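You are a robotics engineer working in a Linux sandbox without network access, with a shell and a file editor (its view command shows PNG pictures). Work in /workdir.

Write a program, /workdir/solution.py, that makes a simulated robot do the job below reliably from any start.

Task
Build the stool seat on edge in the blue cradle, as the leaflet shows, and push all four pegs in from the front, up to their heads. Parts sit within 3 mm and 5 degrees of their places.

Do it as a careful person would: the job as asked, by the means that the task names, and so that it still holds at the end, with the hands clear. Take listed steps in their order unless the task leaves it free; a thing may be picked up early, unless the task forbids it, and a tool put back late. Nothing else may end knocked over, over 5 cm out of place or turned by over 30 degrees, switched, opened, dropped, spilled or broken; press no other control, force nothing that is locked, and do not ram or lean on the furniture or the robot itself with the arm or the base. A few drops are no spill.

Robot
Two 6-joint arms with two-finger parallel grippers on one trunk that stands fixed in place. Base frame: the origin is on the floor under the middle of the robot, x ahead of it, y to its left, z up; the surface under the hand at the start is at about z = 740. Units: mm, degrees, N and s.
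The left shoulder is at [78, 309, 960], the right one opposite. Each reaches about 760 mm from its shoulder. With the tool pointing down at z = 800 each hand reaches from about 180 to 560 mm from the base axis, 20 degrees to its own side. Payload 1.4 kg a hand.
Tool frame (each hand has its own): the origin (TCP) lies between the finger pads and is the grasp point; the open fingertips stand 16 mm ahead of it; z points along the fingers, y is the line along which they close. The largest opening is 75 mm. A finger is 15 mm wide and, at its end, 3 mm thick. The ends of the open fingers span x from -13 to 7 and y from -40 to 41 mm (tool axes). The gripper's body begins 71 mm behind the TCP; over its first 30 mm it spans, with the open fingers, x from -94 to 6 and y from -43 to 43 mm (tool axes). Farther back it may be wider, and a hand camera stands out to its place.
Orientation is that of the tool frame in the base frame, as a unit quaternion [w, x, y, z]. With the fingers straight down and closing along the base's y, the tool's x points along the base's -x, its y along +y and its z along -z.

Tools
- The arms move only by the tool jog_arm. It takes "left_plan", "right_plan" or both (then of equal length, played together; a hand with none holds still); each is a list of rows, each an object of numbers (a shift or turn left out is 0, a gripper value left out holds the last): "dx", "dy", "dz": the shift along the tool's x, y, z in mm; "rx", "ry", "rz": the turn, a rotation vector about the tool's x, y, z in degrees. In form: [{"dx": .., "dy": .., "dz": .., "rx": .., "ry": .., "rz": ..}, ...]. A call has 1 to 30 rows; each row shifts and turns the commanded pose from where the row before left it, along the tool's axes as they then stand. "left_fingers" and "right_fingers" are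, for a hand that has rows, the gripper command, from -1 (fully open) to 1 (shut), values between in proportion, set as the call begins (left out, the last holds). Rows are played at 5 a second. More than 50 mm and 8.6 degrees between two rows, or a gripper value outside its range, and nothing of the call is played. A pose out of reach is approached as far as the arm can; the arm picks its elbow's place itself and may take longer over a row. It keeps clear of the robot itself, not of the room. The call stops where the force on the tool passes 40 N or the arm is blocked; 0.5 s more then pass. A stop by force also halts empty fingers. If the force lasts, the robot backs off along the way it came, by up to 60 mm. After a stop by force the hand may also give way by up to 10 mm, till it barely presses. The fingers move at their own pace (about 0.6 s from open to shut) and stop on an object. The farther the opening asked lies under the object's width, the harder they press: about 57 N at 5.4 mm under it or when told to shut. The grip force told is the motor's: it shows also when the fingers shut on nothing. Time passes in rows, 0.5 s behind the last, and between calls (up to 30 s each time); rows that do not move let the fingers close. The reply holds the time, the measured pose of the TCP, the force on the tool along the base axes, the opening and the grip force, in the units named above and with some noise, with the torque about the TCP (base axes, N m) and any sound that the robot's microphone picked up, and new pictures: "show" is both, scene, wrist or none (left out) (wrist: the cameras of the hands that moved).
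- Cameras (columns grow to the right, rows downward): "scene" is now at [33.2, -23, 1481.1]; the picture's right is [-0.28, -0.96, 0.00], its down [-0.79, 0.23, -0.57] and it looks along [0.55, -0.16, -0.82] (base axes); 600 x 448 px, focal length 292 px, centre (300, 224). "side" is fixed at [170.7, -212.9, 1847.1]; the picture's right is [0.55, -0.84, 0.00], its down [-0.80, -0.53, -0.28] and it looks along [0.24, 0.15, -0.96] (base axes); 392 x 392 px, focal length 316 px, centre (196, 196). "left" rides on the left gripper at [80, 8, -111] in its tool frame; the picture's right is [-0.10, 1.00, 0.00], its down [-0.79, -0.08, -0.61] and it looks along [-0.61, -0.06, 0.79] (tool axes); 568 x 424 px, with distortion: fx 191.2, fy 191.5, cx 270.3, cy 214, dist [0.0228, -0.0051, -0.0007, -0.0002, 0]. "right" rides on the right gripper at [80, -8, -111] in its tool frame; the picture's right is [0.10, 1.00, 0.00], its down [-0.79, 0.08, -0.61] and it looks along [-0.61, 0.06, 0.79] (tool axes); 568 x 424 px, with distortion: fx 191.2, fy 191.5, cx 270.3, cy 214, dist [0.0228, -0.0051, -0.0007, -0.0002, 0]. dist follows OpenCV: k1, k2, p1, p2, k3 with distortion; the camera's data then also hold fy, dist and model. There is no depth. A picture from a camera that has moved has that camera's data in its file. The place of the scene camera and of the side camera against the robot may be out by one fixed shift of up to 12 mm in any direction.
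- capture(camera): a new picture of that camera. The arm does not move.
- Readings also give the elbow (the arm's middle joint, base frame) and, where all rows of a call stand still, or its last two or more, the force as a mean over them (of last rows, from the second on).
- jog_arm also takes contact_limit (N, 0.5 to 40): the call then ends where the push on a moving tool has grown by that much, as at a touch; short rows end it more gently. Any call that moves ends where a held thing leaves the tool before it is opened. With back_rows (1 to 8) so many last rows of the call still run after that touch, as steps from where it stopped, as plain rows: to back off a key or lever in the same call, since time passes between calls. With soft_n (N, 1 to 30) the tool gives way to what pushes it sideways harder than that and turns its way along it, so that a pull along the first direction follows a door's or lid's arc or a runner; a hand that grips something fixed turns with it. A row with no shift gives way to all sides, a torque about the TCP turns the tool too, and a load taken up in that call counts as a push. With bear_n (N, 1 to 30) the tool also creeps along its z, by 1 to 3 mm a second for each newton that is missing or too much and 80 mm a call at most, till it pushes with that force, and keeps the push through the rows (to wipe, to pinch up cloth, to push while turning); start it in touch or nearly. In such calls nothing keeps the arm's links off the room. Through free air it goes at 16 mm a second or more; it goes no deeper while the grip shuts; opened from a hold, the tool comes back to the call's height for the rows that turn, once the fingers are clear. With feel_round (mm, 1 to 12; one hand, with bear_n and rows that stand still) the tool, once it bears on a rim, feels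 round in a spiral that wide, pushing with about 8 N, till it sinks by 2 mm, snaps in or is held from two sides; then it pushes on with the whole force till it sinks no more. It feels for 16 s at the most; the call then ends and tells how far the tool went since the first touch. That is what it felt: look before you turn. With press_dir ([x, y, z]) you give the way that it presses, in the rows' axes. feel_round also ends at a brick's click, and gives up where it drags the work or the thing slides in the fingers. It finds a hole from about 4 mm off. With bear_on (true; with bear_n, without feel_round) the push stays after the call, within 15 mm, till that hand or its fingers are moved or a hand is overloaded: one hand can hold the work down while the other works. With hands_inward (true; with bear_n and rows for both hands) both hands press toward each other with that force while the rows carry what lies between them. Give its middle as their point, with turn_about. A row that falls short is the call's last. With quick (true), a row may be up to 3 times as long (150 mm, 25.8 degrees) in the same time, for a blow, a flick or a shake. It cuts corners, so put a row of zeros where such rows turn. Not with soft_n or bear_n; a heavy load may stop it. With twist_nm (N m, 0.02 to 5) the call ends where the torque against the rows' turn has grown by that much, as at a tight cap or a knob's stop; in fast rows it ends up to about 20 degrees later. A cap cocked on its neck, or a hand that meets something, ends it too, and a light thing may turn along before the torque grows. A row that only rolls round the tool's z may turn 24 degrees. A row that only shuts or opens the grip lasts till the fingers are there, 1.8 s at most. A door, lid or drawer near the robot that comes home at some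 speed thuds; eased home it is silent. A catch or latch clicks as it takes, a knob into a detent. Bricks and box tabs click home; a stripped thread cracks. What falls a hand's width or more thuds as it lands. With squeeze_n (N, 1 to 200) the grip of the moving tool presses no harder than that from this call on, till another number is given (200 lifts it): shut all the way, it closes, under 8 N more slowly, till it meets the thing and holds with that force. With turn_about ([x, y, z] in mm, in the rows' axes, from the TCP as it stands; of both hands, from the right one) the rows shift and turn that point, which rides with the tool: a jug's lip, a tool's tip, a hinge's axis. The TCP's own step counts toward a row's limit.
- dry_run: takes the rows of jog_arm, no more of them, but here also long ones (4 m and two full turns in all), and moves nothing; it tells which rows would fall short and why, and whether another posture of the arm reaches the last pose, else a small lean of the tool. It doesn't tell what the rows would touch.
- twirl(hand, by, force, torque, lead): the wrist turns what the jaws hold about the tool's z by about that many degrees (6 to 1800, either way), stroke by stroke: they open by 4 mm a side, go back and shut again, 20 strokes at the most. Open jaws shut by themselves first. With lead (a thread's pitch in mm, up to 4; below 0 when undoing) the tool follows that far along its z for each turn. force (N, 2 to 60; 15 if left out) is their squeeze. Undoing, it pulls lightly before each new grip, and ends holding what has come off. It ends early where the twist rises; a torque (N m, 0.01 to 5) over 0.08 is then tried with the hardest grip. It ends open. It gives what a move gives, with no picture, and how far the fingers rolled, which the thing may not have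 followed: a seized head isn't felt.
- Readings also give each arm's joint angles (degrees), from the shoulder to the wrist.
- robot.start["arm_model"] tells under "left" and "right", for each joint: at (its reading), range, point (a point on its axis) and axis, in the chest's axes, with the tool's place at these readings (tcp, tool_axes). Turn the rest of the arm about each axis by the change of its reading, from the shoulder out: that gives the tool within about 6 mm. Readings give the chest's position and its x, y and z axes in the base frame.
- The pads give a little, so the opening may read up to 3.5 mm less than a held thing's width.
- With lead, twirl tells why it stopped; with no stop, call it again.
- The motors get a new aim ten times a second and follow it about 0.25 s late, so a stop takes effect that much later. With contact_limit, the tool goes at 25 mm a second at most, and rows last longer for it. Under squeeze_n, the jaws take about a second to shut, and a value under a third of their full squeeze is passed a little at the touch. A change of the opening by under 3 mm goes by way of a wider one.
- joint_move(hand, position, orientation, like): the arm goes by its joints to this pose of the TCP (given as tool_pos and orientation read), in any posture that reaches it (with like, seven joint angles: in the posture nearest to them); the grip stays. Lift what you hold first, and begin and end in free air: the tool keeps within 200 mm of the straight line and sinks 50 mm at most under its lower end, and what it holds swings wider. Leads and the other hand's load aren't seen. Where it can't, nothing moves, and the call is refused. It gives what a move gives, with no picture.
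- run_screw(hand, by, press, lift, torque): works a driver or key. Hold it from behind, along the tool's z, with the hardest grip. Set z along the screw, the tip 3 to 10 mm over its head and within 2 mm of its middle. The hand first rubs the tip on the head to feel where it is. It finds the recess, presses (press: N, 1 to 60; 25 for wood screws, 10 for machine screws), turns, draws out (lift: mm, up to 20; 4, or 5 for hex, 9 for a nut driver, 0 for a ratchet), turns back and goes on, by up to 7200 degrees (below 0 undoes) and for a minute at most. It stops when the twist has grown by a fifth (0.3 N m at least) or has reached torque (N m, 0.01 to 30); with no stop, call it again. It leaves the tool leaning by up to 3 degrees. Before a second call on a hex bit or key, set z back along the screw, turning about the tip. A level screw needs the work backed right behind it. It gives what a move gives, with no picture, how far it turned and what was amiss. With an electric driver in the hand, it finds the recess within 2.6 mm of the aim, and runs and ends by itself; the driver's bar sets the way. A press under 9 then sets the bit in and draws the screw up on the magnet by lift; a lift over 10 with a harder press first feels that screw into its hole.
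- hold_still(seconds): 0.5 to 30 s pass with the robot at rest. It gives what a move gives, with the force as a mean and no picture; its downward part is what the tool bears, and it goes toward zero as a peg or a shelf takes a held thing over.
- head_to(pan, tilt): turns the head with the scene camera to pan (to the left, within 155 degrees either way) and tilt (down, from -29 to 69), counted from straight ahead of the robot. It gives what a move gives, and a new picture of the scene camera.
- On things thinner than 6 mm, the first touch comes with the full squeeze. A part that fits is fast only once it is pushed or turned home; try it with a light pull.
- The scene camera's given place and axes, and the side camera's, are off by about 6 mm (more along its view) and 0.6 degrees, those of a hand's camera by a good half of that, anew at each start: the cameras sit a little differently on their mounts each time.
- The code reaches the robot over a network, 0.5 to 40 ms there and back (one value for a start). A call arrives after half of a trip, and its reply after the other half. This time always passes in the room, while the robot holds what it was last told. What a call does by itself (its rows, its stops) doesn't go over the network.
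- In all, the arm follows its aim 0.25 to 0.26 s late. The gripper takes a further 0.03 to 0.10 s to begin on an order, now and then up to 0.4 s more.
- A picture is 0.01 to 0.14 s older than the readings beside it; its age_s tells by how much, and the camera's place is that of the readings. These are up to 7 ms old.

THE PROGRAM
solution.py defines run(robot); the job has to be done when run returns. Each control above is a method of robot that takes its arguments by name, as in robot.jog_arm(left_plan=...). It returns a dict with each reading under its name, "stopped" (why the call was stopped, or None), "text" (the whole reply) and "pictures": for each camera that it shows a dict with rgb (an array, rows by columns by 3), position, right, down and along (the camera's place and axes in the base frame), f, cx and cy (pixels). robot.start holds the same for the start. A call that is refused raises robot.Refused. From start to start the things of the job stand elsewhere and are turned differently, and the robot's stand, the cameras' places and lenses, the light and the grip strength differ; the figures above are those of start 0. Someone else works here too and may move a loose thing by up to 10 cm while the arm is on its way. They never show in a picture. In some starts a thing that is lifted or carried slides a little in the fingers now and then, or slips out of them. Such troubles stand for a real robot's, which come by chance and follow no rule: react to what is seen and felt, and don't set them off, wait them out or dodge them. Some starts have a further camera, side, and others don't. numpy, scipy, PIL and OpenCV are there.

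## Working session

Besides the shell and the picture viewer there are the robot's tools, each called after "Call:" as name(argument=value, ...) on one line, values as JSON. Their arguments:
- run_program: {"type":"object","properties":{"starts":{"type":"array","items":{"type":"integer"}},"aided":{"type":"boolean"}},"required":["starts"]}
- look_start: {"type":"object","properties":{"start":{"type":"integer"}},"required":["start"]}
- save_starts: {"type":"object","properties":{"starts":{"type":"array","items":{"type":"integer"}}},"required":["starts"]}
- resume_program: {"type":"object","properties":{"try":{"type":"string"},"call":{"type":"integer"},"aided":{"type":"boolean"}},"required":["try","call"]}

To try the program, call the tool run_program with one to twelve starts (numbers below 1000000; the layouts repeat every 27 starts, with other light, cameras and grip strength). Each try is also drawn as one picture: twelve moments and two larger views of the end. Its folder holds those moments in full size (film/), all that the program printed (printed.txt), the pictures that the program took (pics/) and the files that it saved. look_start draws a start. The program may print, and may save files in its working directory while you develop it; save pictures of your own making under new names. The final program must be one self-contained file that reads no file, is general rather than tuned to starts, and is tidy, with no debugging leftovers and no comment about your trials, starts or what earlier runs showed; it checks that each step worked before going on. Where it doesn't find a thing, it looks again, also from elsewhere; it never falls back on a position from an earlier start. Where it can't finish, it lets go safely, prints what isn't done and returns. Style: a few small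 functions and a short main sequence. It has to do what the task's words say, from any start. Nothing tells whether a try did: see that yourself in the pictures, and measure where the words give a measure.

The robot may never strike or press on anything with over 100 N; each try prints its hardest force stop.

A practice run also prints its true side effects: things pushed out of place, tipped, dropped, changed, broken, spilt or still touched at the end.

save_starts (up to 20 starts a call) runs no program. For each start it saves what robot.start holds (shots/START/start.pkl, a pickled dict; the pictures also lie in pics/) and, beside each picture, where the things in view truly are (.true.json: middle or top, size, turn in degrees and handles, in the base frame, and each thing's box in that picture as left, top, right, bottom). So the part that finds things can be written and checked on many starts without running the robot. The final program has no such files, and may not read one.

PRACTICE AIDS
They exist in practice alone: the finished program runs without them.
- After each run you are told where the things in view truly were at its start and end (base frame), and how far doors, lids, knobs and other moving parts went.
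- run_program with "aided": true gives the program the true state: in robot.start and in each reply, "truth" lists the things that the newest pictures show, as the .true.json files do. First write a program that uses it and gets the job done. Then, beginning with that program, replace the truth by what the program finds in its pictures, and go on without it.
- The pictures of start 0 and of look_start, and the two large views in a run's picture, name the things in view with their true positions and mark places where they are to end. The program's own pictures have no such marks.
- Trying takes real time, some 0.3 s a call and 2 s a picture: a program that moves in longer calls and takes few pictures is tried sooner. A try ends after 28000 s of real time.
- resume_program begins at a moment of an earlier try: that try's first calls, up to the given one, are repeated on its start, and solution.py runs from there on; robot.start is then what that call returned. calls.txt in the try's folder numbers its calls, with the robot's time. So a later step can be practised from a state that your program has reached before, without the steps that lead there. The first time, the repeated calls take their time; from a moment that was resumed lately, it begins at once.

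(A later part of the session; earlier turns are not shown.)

```bash
cd /workdir; ls; wc -l src/*.py
```

```text
dev
pics
runs
shots
solution.py
src
src_v1
src_v2
src_v3
start0
tmp
   71 src/a_geometry.py
   96 src/b_shapes.py
  174 src/c_tracker.py
  262 src/d_arm.py
  195 src/e_bench.py
  136 src/f_finding.py
  141 src/g_grasps.py
  276 src/h_steps.py
  220 src/i_joining.py
 1571 total
```

```bash
cd /workdir; cp -r src src_v4 2>/dev/null; cat src/a_geometry.py src/b_shapes.py src/d_arm.py
```

```text
"""Builds the stool seat on edge in the cradle: rail, three slats, top rail, four pegs.

Every part is found and tracked by fitting the edges of its model to the camera pictures. The
arms are soft and their readings inexact, so each arm is calibrated on the cradle as it works,
and every part is lined up by sight before it is pushed home. Units: mm, degrees, N.
"""
import contextlib
import functools
import itertools

import cv2
import numpy as np
from numpy.linalg import inv, norm, solve
from scipy.ndimage import gaussian_filter
from scipy.spatial import ConvexHull, cKDTree
from scipy.spatial.transform import Rotation

RNG = np.random.default_rng(0)
EYE = np.eye(4)
UP = np.array([0., 0., 1.])
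SIDES = (-1, 1)


class Setback(Exception):
    """A step did not work out; the job goes on from what the cameras then show."""


# ---------------------------------------------------------------- poses

def pose(position=(0, 0, 0), axes=EYE[:3, :3]):
    T = np.eye(4)
    T[:3, :3], T[:3, 3] = axes, position
    return T


def twist(v):
    """The pose of a shift v[:3] and a rotation vector v[3:]."""
    return pose(v[:3], cv2.Rodrigues(np.radians(np.array(v[3:], float)))[0])


def untwist(T):
    return np.r_[T[:3, 3], Rotation.from_matrix(T[:3, :3]).as_rotvec(degrees=True)]


def shift(x=0, y=0, z=0):
    return pose((x, y, z))


def turn(x=0, y=0, z=0):
    return twist((0, 0, 0, x, y, z))


def apply(T, points):
    return np.asarray(points, float) @ T[:3, :3].T + T[:3, 3]


def adjoint(T):
    """Turns small twists in the frame T into twists in the frame that T is given in."""
    A = np.zeros((6, 6))
    A[:3, :3] = A[3:, 3:] = T[:3, :3]
    A[:3, 3:] = np.radians(np.cross(T[:3, 3], T[:3, :3].T).T)
    return A


def spread(*sigmas):
    """The covariance of a twist, from six deviations or one for shifts and one for turns."""
    return np.diag(np.repeat(np.square(sigmas, dtype=float), 6 // len(sigmas)))


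def box(x0, x1, y0, y1, z0, z1):
    return list(itertools.product((x0, x1), (y0, y1), (z0, z1)))


# ---------------------------------------------------------------- models of the things

class Shape:
    """Convex solids and flat marks, with points sampled along their edges."""

    def __init__(self, solids, marks=(), spacing=2.5):
        solids = [np.array(corners, float) for corners in solids]
        self.bounds = [(v.min(0), v.max(0)) for v in solids]
        self.hulls, edges = [], []
        for v in solids:
            planes = ConvexHull(v).equations
            planes = planes[np.unique(planes.round(4) + 0., axis=0, return_index=True)[1]]
            on = np.abs(v @ planes[:, :3].T + planes[:, 3]) < 1e-3
            self.hulls.append(planes)
            edges += [(v[i], v[j], planes[on[i] & on[j]]) for i in range(len(v)) for j in range(i)
                      if (on[i] & on[j]).sum() == 2]
        for line, normal in marks:
            line, plane = np.array(line, float), np.r_[normal, -np.dot(normal, line[0])]
            edges += [(a, b, np.array([plane, plane])) for a, b in zip(line, line[1:])]
        samples = [(a + (b - a) * (k + .5) / n, (b - a) / n, faces, number)
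                   for number, (a, b, faces) in enumerate(edges)
                   for n in [int(norm(b - a) / spacing)] for k in range(n)]
        self.points, self.steps, self.faces, self.edge = map(np.array, zip(*samples))
        self.size = norm(self.points, axis=1).max()
        bend = (self.faces[:, 0, :3] * self.faces[:, 1, :3]).sum(1)
        self.blunt = (bend > .5) & (bend < .9999)

    @property
    def core(self):
        """Some points well inside the main solid."""
        low, high = self.bounds[0]
        return (low + high) / 2 + (high - low) * np.array(list(itertools.product((-.3, .3), (-.4, -.15, .15, .4), (-.3, .3))))

    def holds(self, points):
        return np.any([(points @ planes[:, :3].T + planes[:, 3] < 0).all(1) for planes in self.hulls], 0)

    def hides(self, eye, points):
        """Which of the points the solids hide from the eye."""
        result = np.zeros(len(points), bool)
        for planes in self.hulls:
            rate = (points - eye) @ planes[:, :3].T + 1e-9
            t = -(planes[:, :3] @ eye + planes[:, 3] + .3) / rate
            result |= np.where(rate < 0, t, 0).max(1) < np.where(rate > 0, t, 1).min(1).clip(None, 1)
        return result


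def opening(axis, level, centre, half):
    """The rim of a rectangular hole in the face that lies at that level along the axis."""
    rim = np.array([(-1, -1), (1, -1), (1, 1), (-1, 1), (-1, -1)]) * half + centre
    return np.insert(rim.astype(float), axis, level, axis=1), np.sign(level) * np.eye(3)[axis]


def tapered(axis, *sections):
    """The corners of a bar along the axis; a section is its level and two half widths."""
    return [np.insert(np.array([a * u, b * v], float), axis, level)
            for level, u, v in sections for a in SIDES for b in SIDES]


def cradle_solids():
    solids = [box(-70.3, 66.8, -140, 140, 3.4, 20.1), box(-23.8, 28.3, -135, 135, 20.1, 33.2)]
    for s in SIDES:
        solids.append([(x, s * y, z) for y in (40.4, 110.8) for x, z in
                       ((12.9, 33.2), (23.2, 33.2), (23.2, 60), (15.9, 60), (12.9, 57))])
        solids.append([(x, s * y, z) for x in (-19.6, 19.8) for y, z in
                       ((116.2, 33.2), (133.6, 33.2), (133.6, 50), (120.3, 50), (116.2, 47))])
        solids.append([(x, s * y, z) for y in (98.4, 114.7) for x, z in
                       ((-13, 33.2), (-23.1, 33.2), (-23.1, 41), (-15.1, 41), (-13, 39))])
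    return solids


# In the cradle's axes: x from the front to the back, y along the rails, z up.
PITCH = 72
CRADLE = Shape(cradle_solids(), spacing=3)
RAIL = Shape([box(-12, 12, -115, 115, -15, 15)],
             [opening(2, 15 * s, (0, y), (4.25, 15.25)) for s in SIDES for y in (-PITCH, 0, PITCH)]
             + [opening(0, 12 * s, (y, 0), (3.4, 3.4)) for s in SIDES for y in (-PITCH, PITCH)], 2)
SLAT_SOLIDS = [box(-6.8, 6.8, -26.8, 26.8, -79.5, 79.5),
               *(tapered(2, (79.5 * s, 4, 15), (106 * s, 4, 15), (109 * s, 2.25, 13.25)) for s in SIDES)]
SLAT_HOLES = [opening(0, 4 * s, (0, z), (3.65, 3.65)) for s in SIDES for z in (-95, 95)]
SOCKET_SOLID = box(-21, 21, -32, 32, -110, -81)
SLAT, SOCKET = Shape(SLAT_SOLIDS, SLAT_HOLES, 1.5), Shape([SOCKET_SOLID])
STORED_SLAT = Shape([*SLAT_SOLIDS[::2], SOCKET_SOLID], SLAT_HOLES[1::2])
PEG = Shape([box(-22.5, -.7, -6.55, 6.55, -6.55, 6.55), tapered(0, (-.7, 3, 3), (19.5, 3, 3), (22.5, 1.5, 1.5))],
            spacing=1)
FLIPS = [EYE, turn(x=180), turn(y=180), turn(z=180)]
SYMMETRIES = {RAIL: FLIPS, SLAT: FLIPS, PEG: [turn(x=a) for a in (0, 90, 180, 270)]}

# In the tool's axes; a finger's y counts from its pad.
FINGER_OUTLINE = np.array([(-62, 3.7, -40), (-6.5, -.5, 14), (6.9, .2, 16), (4, 5.1, 13),
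                           (4, 6.35, -2), (3, 13.2, -18), (2, 25.8, -45)])
FINGER_SECTIONS = np.array([(16, -12, 7, 3), (-2, -26, 6, 6.5), (-45, -66, 3, 26), (-68, -86, 2, 31)])
FINGERS = [Shape([[(x, s * y, z) for z, x0, x1, thick in FINGER_SECTIONS for x in (x0, x1) for y in (0, thick)]],
                 spacing=20) for s in SIDES]
PALM = Shape([box(-94, 6, -45, 45, -101, -62), box(-76, -12, -32, 32, -170, -101)], spacing=20)


# ---------------------------------------------------------------- the arms

OPEN, EMPTY = 75, 6  # the widest opening, and one that is narrower than any part
DRAG = np.array([.45, 1.8, 1., 1.5, 1.05, .9])  # how far each joint trails its aim, to begin with
SPRINGS = np.array([40, 40, 40, 5, 5, 5])  # the joints' stiffness in N m per radian
RUN_UP = .8  # a joint stops repeatably only after this much travel in one direction

# An arm's errors: per joint an offset, a backlash, a sag and a passing error; a shift of its base;
# a twist of its tool.
OFFSET, BACKLASH, SAG, PASSING, BASE, TOOL = (slice(a, b) for a, b in
                                              ((0, 6), (6, 12), (12, 18), (18, 24), (24, 27), (27, 33)))
ERROR_SIZES = np.r_[[1.5, 2, 2, 2.5, 2, 3], [.25] * 6, [.7] * 6, [.1, .12, .12, .25, .25, .25], [8] * 3, [1] * 3, [.4] * 3]


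def finger_points():
    points = []
    for z in (16, 11, 5, -2, -10, -20, -31, -43, -55, -68):
        x0, x1, thick = (np.interp(-z, -FINGER_SECTIONS[:, 0], column) for column in FINGER_SECTIONS.T[1:])
        points += [(x, y, z) for x in np.linspace(x0, x1, int((x1 - x0) / 11) + 2) for y in (0, thick)]
    return np.array(points)


# The hand as balls (x, y, z, radius): palm, motor and the camera's rod.
FINGER_POINTS = finger_points()
HAND_BALLS = np.array([(x, y, -86, 18) for x in (-80, -56, -32, -8) for y in (-30, -10, 10, 30)]
                      + [(-44, 0, -120, 35), (-44, 0, -155, 38), (10, 0, -130, 14), (35, 0, -130, 14),
                         (60, 0, -125, 14)])


def hand_bodies(T, width):
    return [(PALM, T), *((finger, T @ shift(y=s * width / 2)) for s, finger in zip(SIDES, FINGERS))]


def with_radius(points, radius):
    return np.c_[points, np.full(len(points), radius)]


def eased(path):
    """The path without its first point, and slowing down at its end."""
    path = list(path)
    for k in range(2):
        if np.abs(path[-1] - path[-2]).max() > .6:
            path.insert(-1, .3 * path[-2] + .7 * path[-1])
    return path[1:]


class Arm:
    """One arm. Joint angles q and poses are true ones, as far as its errors have been learned."""

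    def __init__(self, robot, name):
        self.robot, self.name = robot, name
        start, model = robot.start, robot.start['arm_model'][name]
        chest = pose(start['chest position'], Rotation.from_matrix(np.transpose(start['chest axes'])).as_matrix())
        self.used = np.diff(model['range'])[:, 0] > 0
        self.zero, self.limits, pivots, axes = (np.array(model[key])[self.used] for key in ('at', 'range', 'point', 'axis'))
        self.pivots, self.axes = apply(chest, pivots), axes @ chest[:3, :3].T / norm(axes, axis=1)[:, None]
        self.screws = np.zeros((6, 4, 4))
        self.screws[:, :3, :3] = np.cross(np.eye(3), self.axes[:, None])
        self.screws[:, :3, 3] = np.cross(self.pivots, self.axes)
        self.rest = chest @ pose(model['tcp'], Rotation.from_matrix(np.transpose(model['tool_axes'])).as_matrix())
        self.errors, self.cov = np.zeros(len(ERROR_SIZES)), np.diag(ERROR_SIZES ** 2)
        self.side, self.bias, self.drag = np.zeros(6), np.zeros(6), DRAG.copy()
        self.read(start)
        self.aim = self.reading.copy()
        self.mount = inv(self.chain(self.reading)[0]) @ View(start['pictures'][name]).T
        self.held, self.grip, self.grip_cov = None, EYE, None  # the part in the hand, and its pose in the tool's axes
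        self.way_out = None  # the shift that takes the hand clear of what it works on

    def chain(self, q):
        """The tool's pose, the joints' pivots, and the tool's twist (own axes) per degree of each joint."""
        angles = np.radians(q - self.zero)[:, None, None]
        turns = EYE + np.sin(angles) * self.screws + (1 - np.cos(angles)) * (self.screws @ self.screws)
        links = np.array(list(itertools.accumulate(turns, np.matmul)))
        T = links[-1] @ self.rest
        pivots = (links[:, :3, :3] @ self.pivots[..., None])[..., 0] + links[:, :3, 3]
        axes = (links[:, :3, :3] @ self.axes[..., None])[..., 0] @ T[:3, :3]
        return T, pivots, np.hstack([np.radians(np.cross(axes, (T[:3, 3] - pivots) @ T[:3, :3])), axes]).T

    def invert(self, goal, q):
        """The joint angles nearest to q for that pose of the bare chain, and by how much they miss it."""
        scale = np.array([1, 1, 1, 3, 3, 3])
        for _ in range(25):
            T, _, J = self.chain(q)
            step = inv(T) @ goal
            miss = np.r_[step[:3, 3], np.degrees(cv2.Rodrigues(step[:3, :3])[0][:, 0])] * scale
            J = J * scale[:, None]
            change = solve(J.T @ J + .01 * np.eye(6), J.T @ miss)
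            before, q = q, np.clip(q + change / max(1, np.abs(change).max() / 25), *self.limits.T)
            if np.abs(q - before).max() < 1e-3:
                break
        return q, norm(miss)

    def read(self, reply):
        w, *xyz = reply[self.name + '_orientation']
        T = pose(reply[self.name + '_tool_pos'], Rotation.from_quat([*xyz, w]).as_matrix())
        self.reading = self.invert(T, np.array(reply[self.name + '_joint angles'])[self.used])[0]
        self.width = reply[self.name + '_width']

    def error_terms(self, q):
        """The matrix that turns the error parameters into errors of the joint angles."""
        T, _, J = self.chain(q)
        load = T[2, :3] @ (J[:3] + np.radians(np.cross(J[3:].T, [-40, 0, -90])).T) / 5
        return np.hstack([np.eye(6), np.diag(self.side), np.diag(load), np.eye(6), np.zeros((6, 9))])

    @property
    def q(self):
        return self.reading + self.error_terms(self.reading) @ self.errors

    def place(self, q):
        return shift(*self.errors[BASE]) @ self.chain(q)[0] @ twist(self.errors[TOOL])

    @property
    def T(self):
        return self.place(self.q)

    def reach(self, T, near=None):
        """The joint angles for a pose of the tool, or None where it is out of reach."""
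        goal = shift(*-self.errors[BASE]) @ T @ inv(twist(self.errors[TOOL]))
        if near is None:
            wrist, rest = (apply(P, (-44, 0, -170)) - self.pivots[0] for P in (goal, self.rest))
            swing = np.degrees(np.arctan2(wrist[1], wrist[0]) - np.arctan2(rest[1], rest[0]))
            near = np.r_[self.zero[0] + swing * self.axes[0, 2], 20, 80, 20, 90, 0]
        q, miss = self.invert(goal, near)
        return q if miss < .3 and self.leeway(q) > 0 else None

    def leeway(self, q):
        """How far the joints are from the ends of their useful ranges."""
        reading = q - self.errors[OFFSET]
        return min((reading - self.limits[:, 0]).min(), (self.limits[:, 1] - reading).min()) - 2.5

    def sensitivity(self):
        """The tool's twist per unit of each error parameter."""
        T, _, J = self.chain(self.q)
        H = J @ self.error_terms(self.reading)
        H[:3, BASE], H[:, TOOL] = T[:3, :3].T, np.eye(6)
        return H

    def doubt(self):
        H = self.sensitivity()
        return H @ self.cov @ H.T

    def calibrate(self, fit):
        """Takes in a fit of fixed things that was made in the tool's frame with self.doubt()."""
        doubt = self.doubt()
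        gain = self.cov @ self.sensitivity().T @ inv(doubt)
        self.errors += gain @ untwist(inv(twist(fit.twist)))
        self.cov -= gain @ (doubt - fit.cov) @ gain.T

    def forget(self, share):
        """Lets the passing errors fade by that share, and the offsets drift a little."""
        keep = np.ones(len(self.errors))
        keep[PASSING] = 1 - share
        self.errors *= keep
        self.cov = self.cov * keep * keep[:, None] + np.diag((1 - keep ** 2) * ERROR_SIZES ** 2)
        self.cov[OFFSET, OFFSET] += .02 * share ** 2 * np.eye(6)

    def hand_balls(self, width, T, fine=False):
        """The hand at pose T as balls (x, y, z, radius)."""
        points = np.vstack([(FINGER_POINTS + (0, width / 2, 0)) * (1, s, 1) for s in SIDES])
        fingers = with_radius(points, 0) if fine else with_radius(points[::5], 6)
        balls = np.vstack([fingers, HAND_BALLS, [*self.mount[:3, 3] + (3, 0, -6), 20]])
        return np.c_[apply(T, balls[:, :3]), balls[:, 3]]

    def balls(self, q, width=None, load=True, fine=False):
        """The arm from the elbow on, its hand and its load as balls."""
        T, pivots = self.place(q), self.chain(q)[1] + self.errors[BASE]
        balls = [self.hand_balls(self.width if width is None else width, T, fine),
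                 with_radius(np.vstack([np.linspace(pivots[2], pivots[3], 6), pivots[4]]), 48)]
        if load and self.held:
            balls.append(with_radius(apply(T @ self.grip, self.held.shape.points[::5 if fine else 20]), 0))
        return np.vstack(balls)

    def play(self, aims, **options):
        """Sends the motors through these joint aims."""
        path = [self.aim]
        for aim in np.clip(aims, *(self.limits + (.5, -.5)).T):
            step = untwist(inv(self.chain(path[-1])[0]) @ self.chain(aim)[0])
            path += list(np.linspace(path[-1], aim, int(max(norm(step[:3]) / 45, norm(step[3:]) / 7.5)) + 2)[1:])
        for first in range(0, len(path) - 1, 30):
            piece = path[first:first + 31]
            steps = [untwist(inv(self.chain(a)[0]) @ self.chain(b)[0]) for a, b in zip(piece, piece[1:])]
            rows = [dict(zip(('dx', 'dy', 'dz', 'rx', 'ry', 'rz'), step.tolist())) for step in steps]
            reply = self.robot.jog_arm(**{self.name + '_plan': rows}, **options)
            self.read(reply)
            self.aim = piece[-1]
            short = any('out of reach' in key for key in reply) and (np.abs(self.aim - self.reading) > DRAG + 3).any()
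            if reply['stopped'] or any('out of reach' in key for key in reply): log(reply['text'], self.aim, self.reading)  #dbg
            if reply['stopped'] or short:
                self.aim, self.bias, self.side = self.reading.copy(), np.zeros(6), np.zeros(6)
                raise Setback(f"the {self.name} arm stopped: {reply['stopped'] or 'out of reach'}")
        if self.held and self.width < EMPTY:
            raise Setback(f'the {self.name} hand has lost its part')

    def follow(self, path, free=True):
        """Moves through true joint angles, leading each joint by its drag. In free air that is learned."""
        aims, last, run = [], self.q, np.zeros(6)
        path = eased([last, *path])
        for q in path:
            side = np.where(np.abs(q - last) > .05, np.sign(q - last), self.side)
            run = np.where(side == self.side, run, 0) + np.abs(q - last)
            self.side, last = side, q
            aims.append(q - self.error_terms(q) @ self.errors + self.bias + side * self.drag)
        travel = np.abs(path[-1] - self.q).max()
        self.play(aims + aims[-1:])
        jlog(self, path, run, free)  #dbg
        if free:
            surprise = (self.aim - self.reading - self.bias - self.side * self.drag) * (run > .6)
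            self.drag = np.clip(self.drag + .2 * surprise.clip(-1, 1) * self.side, .6 * DRAG, 1.4 * DRAG)
            if travel > 8:  # nothing was touched, so the motors' aim is not quite where it was thought to be
                self.aim, self.bias = self.aim - self.bias - .6 * surprise, np.zeros(6)
            else:
                self.bias = np.clip(self.bias + .4 * surprise, -.5 * DRAG, .5 * DRAG)
        self.forget(min(1, (.15 if free else .6) + travel / 20))

    def line(self, goal, step=12):
        """The joint path that takes the tool straight to the goal."""
        start, path = self.T, [self.q]
        change = untwist(inv(start) @ goal)
        count = int(max(norm(change[:3]) / step, norm(change[3:]) / 4)) + 1
        for k in range(count):
            path.append(self.reach(start @ twist(change * (k + 1) / count), path[-1]))
            if path[-1] is None:
                raise Setback(f'the {self.name} hand does not reach far enough')
        return path[1:]

    def leave(self):
        """Takes the hand clear of what it works on, as far as it reaches."""
        offset, self.way_out = self.way_out, None
        for share in (1, .7, .4) if offset is not None else ():
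            goal = shift(*share * offset) @ self.T
            if self.reach(goal, self.q) is not None:
                return self.follow(self.line(goal, 6), free=False)

    def settle(self, goal, way, back=8):
        """Stops exactly at the goal, each joint arriving as it would go on along the way."""
        start = self.line(shift(*-back * way) @ goal)
        end = self.reach(goal, start[-1])
        if end is None:
            raise Setback(f'the {self.name} hand does not reach far enough')
        step = end - start[-1]
        side = np.where((np.abs(step) > .1) | (self.side == 0), np.copysign(1, step), self.side)
        run_up = np.linspace(end - side * np.maximum(np.abs(step), RUN_UP), end, 5)
        self.follow([*start[:-1], run_up[0], run_up[0], *run_up])

    def advance(self, goal):
        """Goes on to a goal close by, perhaps in contact, without turning a joint back by a mere trifle."""
        path = self.line(goal, 2.5)
        step = path[-1] - self.q
        self.follow(np.where((step * self.side < 0) & (np.abs(step) < .3), self.q, path), free=False)

    def shove(self, force, point):
        """Presses briefly with a force at a point, leading each joint as far as its spring needs for that."""
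        J, force = self.chain(self.q)[2], force @ self.T[:3, :3]
        torques = force @ np.degrees(J[:3]) + np.cross(apply(inv(self.T), point), force) @ J[3:]
        lead = np.degrees(torques / 1000 / SPRINGS)
        self.play([self.aim + share * lead for share in (.3, .6, 1, 1, .6, .3, 0, 0)])
        self.forget(.8)

    def fingers(self, width):
        self.play([self.aim] * 4, **{self.name + '_fingers': float(np.clip(1 - 2 * width / OPEN, -1, 1))})
```

```bash
cd /workdir; cat src/c_tracker.py src/e_bench.py
```

```text
# ---------------------------------------------------------------- fitting models to pictures

def sharpened(image):
    """The picture, crisped up as far as it takes to give all cameras about the same sharpness."""
    def slopes(picture, blur):
        return np.hypot(*np.gradient(cv2.GaussianBlur(picture.mean(2), (0, 0), blur)))

    detail, broad, fine = image - cv2.GaussianBlur(image, (0, 0), 1.3), slopes(image, 2), slopes(image, .5)
    edges = (broad > np.percentile(broad, 95)) & (fine >= .9 * cv2.dilate(fine, np.ones((3, 3))))
    return (image + float(np.clip(2.4 * (2.8 - np.median(fine[edges] / broad[edges])), 0, 2.5)) * detail).clip(0)


class View:
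    """A picture, its camera's pose T and the bodies that are known to block its sight."""

    def __init__(self, picture):
        self.image = sharpened(picture['rgb'].astype(np.float32) / 255)
        self.raw = picture['rgb']  #dbg
        axes = np.column_stack([picture[key] for key in ('right', 'down', 'along')])
        self.T = pose(picture['position'], Rotation.from_matrix(axes).as_matrix())
        self.focal = np.array([picture['f'], picture.get('fy', picture['f'])])
        self.centre = np.array([picture['cx'], picture['cy']])
        self.distortion = picture.get('dist', [0] * 5)
        self.blockers, self.sightings = [], None

    def project(self, points):
        p = apply(inv(self.T), points)
        depth = np.maximum(p[..., 2], 1e-3)
        x, y = p[..., 0] / depth, p[..., 1] / depth
        k1, k2, p1, p2, k3 = self.distortion
        r = np.minimum(x * x + y * y, 4.5)
        g = 1 + r * (k1 + r * (k2 + r * k3))
        return np.stack([x * g + 2 * p1 * x * y + p2 * (r + 2 * x * x),
                         y * g + 2 * p2 * x * y + p1 * (r + 2 * y * y)], -1) * self.focal + self.centre

    def rays(self, pixels):
        flat = ((pixels - self.centre) / self.focal)[:, None]
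        flat = cv2.undistortPoints(flat, np.eye(3), np.array(self.distortion, float))[:, 0]
        return np.c_[flat, np.ones(len(flat))] @ self.T[:3, :3].T

    def grain(self):
        """Per pixel a complex number: twice the direction of the edge there, and up to 1 for its clearness."""
        smooth = cv2.GaussianBlur(self.image, (0, 0), .7)
        down, right = np.gradient(smooth - .5 * smooth.mean(2, keepdims=True), axis=(0, 1))
        field = gaussian_filter(((down - 1j * right) ** 2).sum(2) / (smooth.mean(2) + .05) ** 2, .9)
        return field / (np.abs(field) + .002)

    def tint(self):
        """Per pixel the logarithms of red over green, of green over blue, and of green."""
        return np.log(cv2.GaussianBlur(self.image, (0, 0), 1) + .002) @ [[1, 0, 0], [-1, 1, 1], [0, -1, 0]]

    def at(self, field, pixels):
        column, row = np.moveaxis(np.rint(pixels * self.frames(pixels)[..., None]).astype(int), -1, 0)
        return field[row, column]

    def frames(self, pixels):
        return ((pixels > 3) & (pixels < np.array(self.image.shape[1::-1]) - 4)).all(-1)


def hidden(eye, points, bodies):
    """Which of the points the bodies hide from the eye."""
    result = np.zeros(len(points), bool)
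    for shape, T in bodies:
        back = inv(T)
        result[~result] = shape.hides(apply(back, eye), apply(back, points[~result]))
    return result


def outline(view, bodies, others):
    """The bodies' visible edge points, with their pixels, normals in the picture and weights."""
    eye, found = view.T[:3, 3], []
    for number, (shape, T) in enumerate(bodies):
        facing = shape.faces @ np.r_[apply(inv(T), eye), 1] > 0
        keep = facing.any(1) & ~(facing.all(1) & shape.blunt)
        found.append((apply(T, shape.points[keep]), shape.steps[keep] @ T[:3, :3].T, shape.edge[keep] + 1000 * number))
    points, steps, edge = map(np.concatenate, zip(*found))
    seen = view.frames(view.project(points))
    seen[seen] = ~hidden(eye, points[seen], [*bodies, *others, *view.blockers])
    points, steps, edge = points[seen], steps[seen], edge[seen]
    pixels = view.project(points)
    along = view.project(points + steps / 2) - view.project(points - steps / 2)
    length = norm(along, axis=1) + 1e-9
    normals, weights = along[:, ::-1] * [-1, 1] / length[:, None], np.minimum(length / 3, 1.3)
    a, b = cKDTree(pixels).query_pairs(4, output_type='ndarray').T
    blurred = ((edge[a] != edge[b]) & (np.abs((normals[a] * normals[b]).sum(1)) > .8)
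               & (np.abs(((pixels[a] - pixels[b]) * normals[a]).sum(1)) < 2.2))
    weights[np.r_[a[blurred], b[blurred]]] *= .25
    return points, pixels, normals, weights


def nearest_edges(view, pixels, normals, reach):
    """For each half-pixel offset along each normal: the nearest edge in the picture and its strength."""
    offsets = np.arange(-reach - 1.5, reach + 1.6, .5)
    profile = 0
    for aside in (-1.2, 0, 1.2):
        spots = (pixels + aside * normals[:, ::-1] * [-1, 1])[:, None] + offsets[:, None] * normals[:, None]
        profile += cv2.remap(view.image, spots.astype(np.float32), None, cv2.INTER_CUBIC,
                             borderMode=cv2.BORDER_REPLICATE) / 3
    change = profile[:, 4:] - profile[:, :-4]
    slope = norm(change - .5 * change.mean(2, keepdims=True), axis=2)
    a, b, c, offsets = slope[:, :-2], slope[:, 1:-1], slope[:, 2:], offsets[3:-3]
    contrast = 14.3 * b / (profile[:, 3:-3].mean(2) + .05)
    peak = (b >= a) & (b > c) & (contrast > .3)
    place = np.where(peak, offsets + .25 * (a - c) / np.minimum(a - 2 * b + c, -1e-9), 1e3)
    strength = np.where(peak, contrast ** 2 / (contrast ** 2 + 1), 0)
    rows, index = np.arange(len(pixels))[:, None], np.arange(len(offsets))
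    below = np.maximum.accumulate(np.where(peak, index, 0), 1)
    above = np.minimum.accumulate(np.where(peak, index, index[-1])[:, ::-1], 1)[:, ::-1]
    pull = [strength[rows, i] / (1 + (place[rows, i] - offsets) ** 2) for i in (below, above)]
    best = np.where(pull[0] > pull[1], below, above)
    return place[rows, best], strength[rows, best]


class Fit:
    """The motion that lays bodies on their edges in a view, given its covariance in some frame.

    move: that motion, in the world; twist and cov: the same in the frame, and what is left unsure;
    weight: how much edge should be visible; quality: the share of it that was found.
    """

    def __init__(self, view, bodies, frame, cov, others=(), guesses=200, start=0):
        basis, u = np.linalg.cholesky(cov), np.zeros(6) + start
        self.quality, self.weight, information = 0, 0, np.eye(6)
        for count, scale in ((guesses, 1), (guesses // 5 + 1, .25), (1, 0), (1, 0)):
            move = frame @ twist(basis @ u) @ inv(frame)
            points, pixels, normals, weights = outline(view, [(s, move @ T) for s, T in bodies], others)
            if len(points) < 8:
                break
            self.weight = weights.sum()
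            if count > 1 and len(points) > 400:
                some = RNG.choice(len(points), 400, replace=False)
                points, pixels, normals, weights = points[some], pixels[some], normals[some], weights[some]
            nudged = [view.project(points + .01 * (b[:3] + np.cross(np.radians(b[3:]), points)))
                      for b in (adjoint(shift(*(move @ frame)[:3, 3] - frame[:3, 3]) @ frame) @ basis).T]
            J = 100 * ((np.array(nudged) - pixels) * normals).sum(2).T
            tries = RNG.normal(size=(count, 6)) * scale * (np.arange(count) > 0)[:, None]
            reach = int(np.clip(4 + 2.5 * scale * np.percentile(norm(J, axis=1), 80), 4, 45))
            u, self.quality, information = descend(u, tries, J, weights, *nearest_edges(view, pixels, normals, reach))
        self.twist, self.cov = basis @ u, basis @ inv(information) @ basis.T
        self.move = frame @ twist(self.twist) @ inv(frame)
        self.found = self.weight > 8 and self.quality > .5


class PartFit(Fit):
    """The fit of one small body, whose apparent size is a poor measure of its distance."""

    def __init__(self, view, shape, T, frame, cov, others, guesses=200):
        depth = np.r_[(view.T - T)[:3, 3] @ frame[:3, :3] * .8 / shape.size, 0, 0, 0]
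        total = cov + np.outer(depth, depth)
        super().__init__(view, [(shape, T)], frame, total, others, guesses)
        self.raw = self.move @ T  #dbg
        gain = cov @ inv(total)
        self.twist, self.cov = gain @ self.twist, cov - gain @ (total - self.cov) @ gain.T
        self.T = frame @ twist(self.twist) @ inv(frame) @ T


def descend(u, tries, J, weights, place, strength):
    """Robust least squares from many starting points at once; gives the best of them."""
    rows, middle = np.arange(len(J)), place.shape[1] // 2
    JJ = (J[:, :, None] * J[:, None]).reshape(len(J), -1)
    for width in (4, 3, 2.5, 2, 1.5, 1.2, 1, .8, .8) if len(tries) > 1 else (.8, .7, .6, .6):
        offsets = tries @ J.T
        i = np.clip(np.rint(2 * offsets) + middle, 0, 2 * middle).astype(int)
        miss = place[rows, i] - offsets
        match = weights * strength[rows, i] / (1 + (miss / width) ** 2)
        w = match / (width ** 2 + miss ** 2)
        information = (w @ JJ).reshape(-1, 6, 6) + np.eye(6)
        tries = tries + solve(information, ((w * miss) @ J - tries - u)[..., None])[..., 0]
    best = np.argmax(match.sum(1) - .5 * ((tries + u) ** 2).sum(1))
    return u + tries[best], match[best].sum() / weights.sum(), information[best]


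# ---------------------------------------------------------------- the stool

class Joint:
    """Where a part goes in the cradle, what it goes into and which way, and its leading points.

    The stages tell how far the part has yet to go when these points enter, when it is caught by
    the joint, when the hand may let go of it, and when it counts as home.
    """

    def __init__(self, name, shape, place, hosts, axis, tips, stages):
        self.name, self.shape, self.T, self.hosts = name, shape, shift(*place), hosts
        self.axis, self.tips = np.array(axis, float), np.array(tips, float)
        self.depth, self.caught, self.enough, self.home = stages


RAIL_TIPS = [(0, -PITCH - 15, -15), (0, PITCH + 15, -15)]
SLAT_TIPS = [(0, -15, -109), (0, 15, -109)]
BOTTOM = Joint('bottom rail', RAIL, (0, 0, 48.5), [], -UP, RAIL_TIPS, (27, 12, 2, 2))
SLATS = [Joint(f'{name} slat', SLAT, (0, y, 143.5), [BOTTOM], -UP, SLAT_TIPS, (29, 27.8, 14, 3))
         for name, y in (('left', PITCH), ('middle', 0), ('right', -PITCH))]
TOP = Joint('top rail', RAIL, (0, 0, 238.5), SLATS, -UP, RAIL_TIPS, (29, 27.8, 14, 2))
PEGS = [Joint(f'{name} peg of the {hosts[0].name}', PEG, hosts[0].T[:3, 3] + (-11.3, y, 0), hosts, (1, 0, 0),
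              [(22.5, 0, 0)], (23.2, 13, 8, 1.5))
        for hosts in ([TOP, *SLATS], [BOTTOM]) for name, y in (('left', PITCH), ('right', -PITCH))]
JOINTS = [BOTTOM, *SLATS, TOP, *PEGS]


# ---------------------------------------------------------------- what stands on the bench

BOARD = 9  # the parts boards' height over the table


class Part:
    """A thing with its pose T in the world, and the covariance of that pose along the world's axes."""

    def __init__(self, shape, T, cov=None):
        self.shape, self.T, self.cov = shape, T, cov


class Bench:
    """The robot and all that is known of its workplace."""

    def __init__(self, robot):
        self.robot = robot
        self.arms = [Arm(robot, name) for name in ('left', 'right')]
        self.cradle, self.loose, self.sockets = None, [], []
        self.built = {}  # for each joint that holds its part: how far that still has to go in
        self.surveyed, self.setbacks = False, 0
        self.sway = EYE  # how the work has moved in the cradle

    def other(self, arm):
        return self.arms[arm is self.arms[0]]

    def seat(self, joint):
        return self.sway @ self.cradle.T @ joint.T

    def way(self, joint):
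        return self.seat(joint)[:3, :3] @ joint.axis

    def offset(self, joint, T):
        """How far a part at T still has to go in, and how far its leading points are off to the side."""
        off = apply(inv(self.seat(joint)) @ T, joint.tips) - joint.tips
        togo = -off @ joint.axis
        return togo.max(), np.abs(off + togo[:, None] * joint.axis).max()

    def bodies(self, things):
        return [(thing.shape, self.seat(thing) if thing in JOINTS else thing.T) for thing in things]

    def standing(self, *but):
        """The bodies of all things that stand on the bench."""
        return self.bodies(thing for thing in [self.cradle, *self.built, *self.loose, *self.sockets] if thing not in but)

    def loads(self):
        return [(arm.held.shape, arm.T @ arm.grip) for arm in self.arms if arm.held]

    def needs(self, shape):
        return any(joint.shape is shape and joint not in self.built for joint in JOINTS)

    def missing(self, shape):
        """How many parts of a shape are not accounted for."""
        known = [*self.built, *self.loose, *(arm.held for arm in self.arms if arm.held)]
        return sum(joint.shape is shape for joint in JOINTS) - sum(thing.shape is shape for thing in known)

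    def hands(self):
        return [body for arm in self.arms for body in hand_bodies(arm.T, arm.width)]

    def fit(self, view, things, frame, cov):
        """Fits some of the things, moved as one, to a view; from many starts if they may be far off."""
        starts = [0, *RNG.normal(size=(min(80, int(np.trace(cov[:3, :3]) / 15)), 6))] if self.cradle in things else [0]
        bodies, others = self.bodies(things), self.standing(*things) + self.loads()
        fit = max((Fit(view, bodies, frame, cov, others, start=start) for start in starts), key=lambda fit: fit.quality)
        note(view, 'fixed' if self.cradle in things else 'near', fit, [(s, fit.move @ T) for s, T in self.bodies(things)], self.standing(*things) + self.loads())  #dbg
        return fit

    def view(self, arm, steady=True):
        """A new picture from a hand's camera. The arm is calibrated on the cradle, and on the work if that is steady."""
        reply = self.robot.jog_arm(**{arm.name + '_plan': [{}]}, show='wrist')
        arm.read(reply)
        view = View(reply['pictures'][arm.name])
        view.arm = arm  #dbg
        view.T, view.blockers = arm.T @ arm.mount, self.hands()
        seated = [joint for joint, togo in self.built.items() if steady and togo <= joint.home]
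        fit = self.fit(view, [self.cradle, *seated], arm.T, arm.doubt())
        if fit.weight > 40 and fit.quality > (.5 if arm.errors.any() else .73):
            arm.calibrate(fit)
        view.T, view.blockers = arm.T @ arm.mount, self.hands()
        return view

    def refit(self, view, part):
        """Updates a part's pose from a view, if it shows there about where it is expected."""
        others = self.standing(part) + self.loads()
        fit = PartFit(view, part.shape, part.T, shift(*part.T[:3, 3]), part.cov + spread(1, .4), others)
        note(view, 'part', fit, [(part.shape, fit.raw)], others)  #dbg
        if fit.found:
            part.T, part.cov = fit.T, fit.cov
        return fit.found


class Room:
    """The obstacles for one arm at one moment."""

    def __init__(self, bench, arm, more=(), floor=BOARD, but=(), alone=False, slack=0):
        self.arm, self.cradle = arm, bench.cradle.T
        blocks = [(T, bounds) for shape, T in [*bench.standing(*but), *more] for bounds in shape.bounds]
        blocks += [(self.cradle, [(-2000, -2000, -500), (2000, 2000, floor)]),  # the table
                   (self.cradle, [(175, -230, 0), (900, 230, 290)]),  # the leaflet
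                   (self.cradle, [(340, -2000, 0), (900, 2000, 2000)]),  # the wall
                   (EYE, [(-200, -400, 740), (168, 400, 930)]), (EYE, [(-200, -90, 840), (70, 90, 1600)])]  # the trunk
        self.frames = np.array([inv(T @ shift(*np.mean(bounds, 0))) for T, bounds in blocks])
        self.halves = np.array([np.ptp(bounds, axis=0) / 2 - slack for _, bounds in blocks])
        other = bench.other(arm)
        self.balls = None if alone else other.balls(other.q, load=other.held not in but)

    def gap(self, balls):
        """The least distance of the balls from the things."""
        local = np.abs(self.frames[:, :3, :3] @ balls[:, :3].T + self.frames[:, :3, 3:]) - self.halves[..., None]
        return (norm(local.clip(0), axis=1) + local.max(1).clip(None, 0) - balls[:, 3]).min()

    def clearance(self, q, width=None, load=True):
        gap = self.gap(self.arm.balls(q, width, load, fine=True))
        if self.balls is None:
            return gap
        balls = self.arm.balls(q, width, load)
        apart = norm(balls[:, None, :3] - self.balls[:, :3], axis=2) - balls[:, 3:] - self.balls[:, 3]
        return min(gap, apart.min() - 10)

    def steps(self, a, b, length):
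        ends = [self.arm.place(q)[:3, 3] for q in (a, (a + b) / 2, b)]
        count = int(max(norm(np.diff(ends, axis=0), axis=1).sum() / length, np.abs(b - a).max() * 6 / length)) + 1
        return np.linspace(a, b, count + 1)[1:]

    def route(self, goal):
        """A free joint path to the goal, with a wide margin if there is room for that."""
        for margin in (25, 8):
            corners = self.detour(self.arm.q, goal, margin)
            if corners:
                return np.vstack([self.steps(a, b, 35) for a, b in zip(corners, corners[1:])])
        raise Setback(f'no free way for the {self.arm.name} hand')

    def detour(self, start, goal, margin):
        """The corners of a joint path that is tighter than the margin only near its ends, or None."""
        ends = [(self.arm.place(q)[:3, 3], self.clearance(q) - 2) for q in (start, goal)]

        def free(a, b):
            for q in RNG.permutation(self.steps(a, b, 18)):
                here = self.arm.place(q)[:3, 3]
                if self.clearance(q) < min(margin, *(gap + margin / 125 * norm(here - end) for end, gap in ends)):
                    return False
            return True

        if free(start, goal):
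            return [start, goal]
        trees = [[[start]], [[goal]]]
        for attempt in range(600):
            scatter = RNG.normal(size=6) * min(40, 8 + attempt / 4) - (0, 8, 0, 0, 0, 0)
            via = start + (goal - start) * RNG.random() + scatter
            if self.arm.leeway(via) < 0 or self.clearance(via) < margin:
                continue
            legs = [next((path + [via] for path in tree[:1] + sorted(tree[1:], key=lambda p: norm(p[-1] - via))[:2]
                          if free(path[-1], via)), None) for tree in trees]
            if all(legs):
                return legs[0] + legs[1][-2::-1]
            for tree, leg in zip(trees, legs):
                tree += [leg] if leg else []
        return None


def travel(bench, arm, goal):
    """Takes the tool to a pose, round all obstacles."""
    q = arm.reach(goal)
    if q is None:
        raise Setback(f'the {arm.name} hand does not reach far enough')
    arm.follow(Room(bench, arm).route(q))
```

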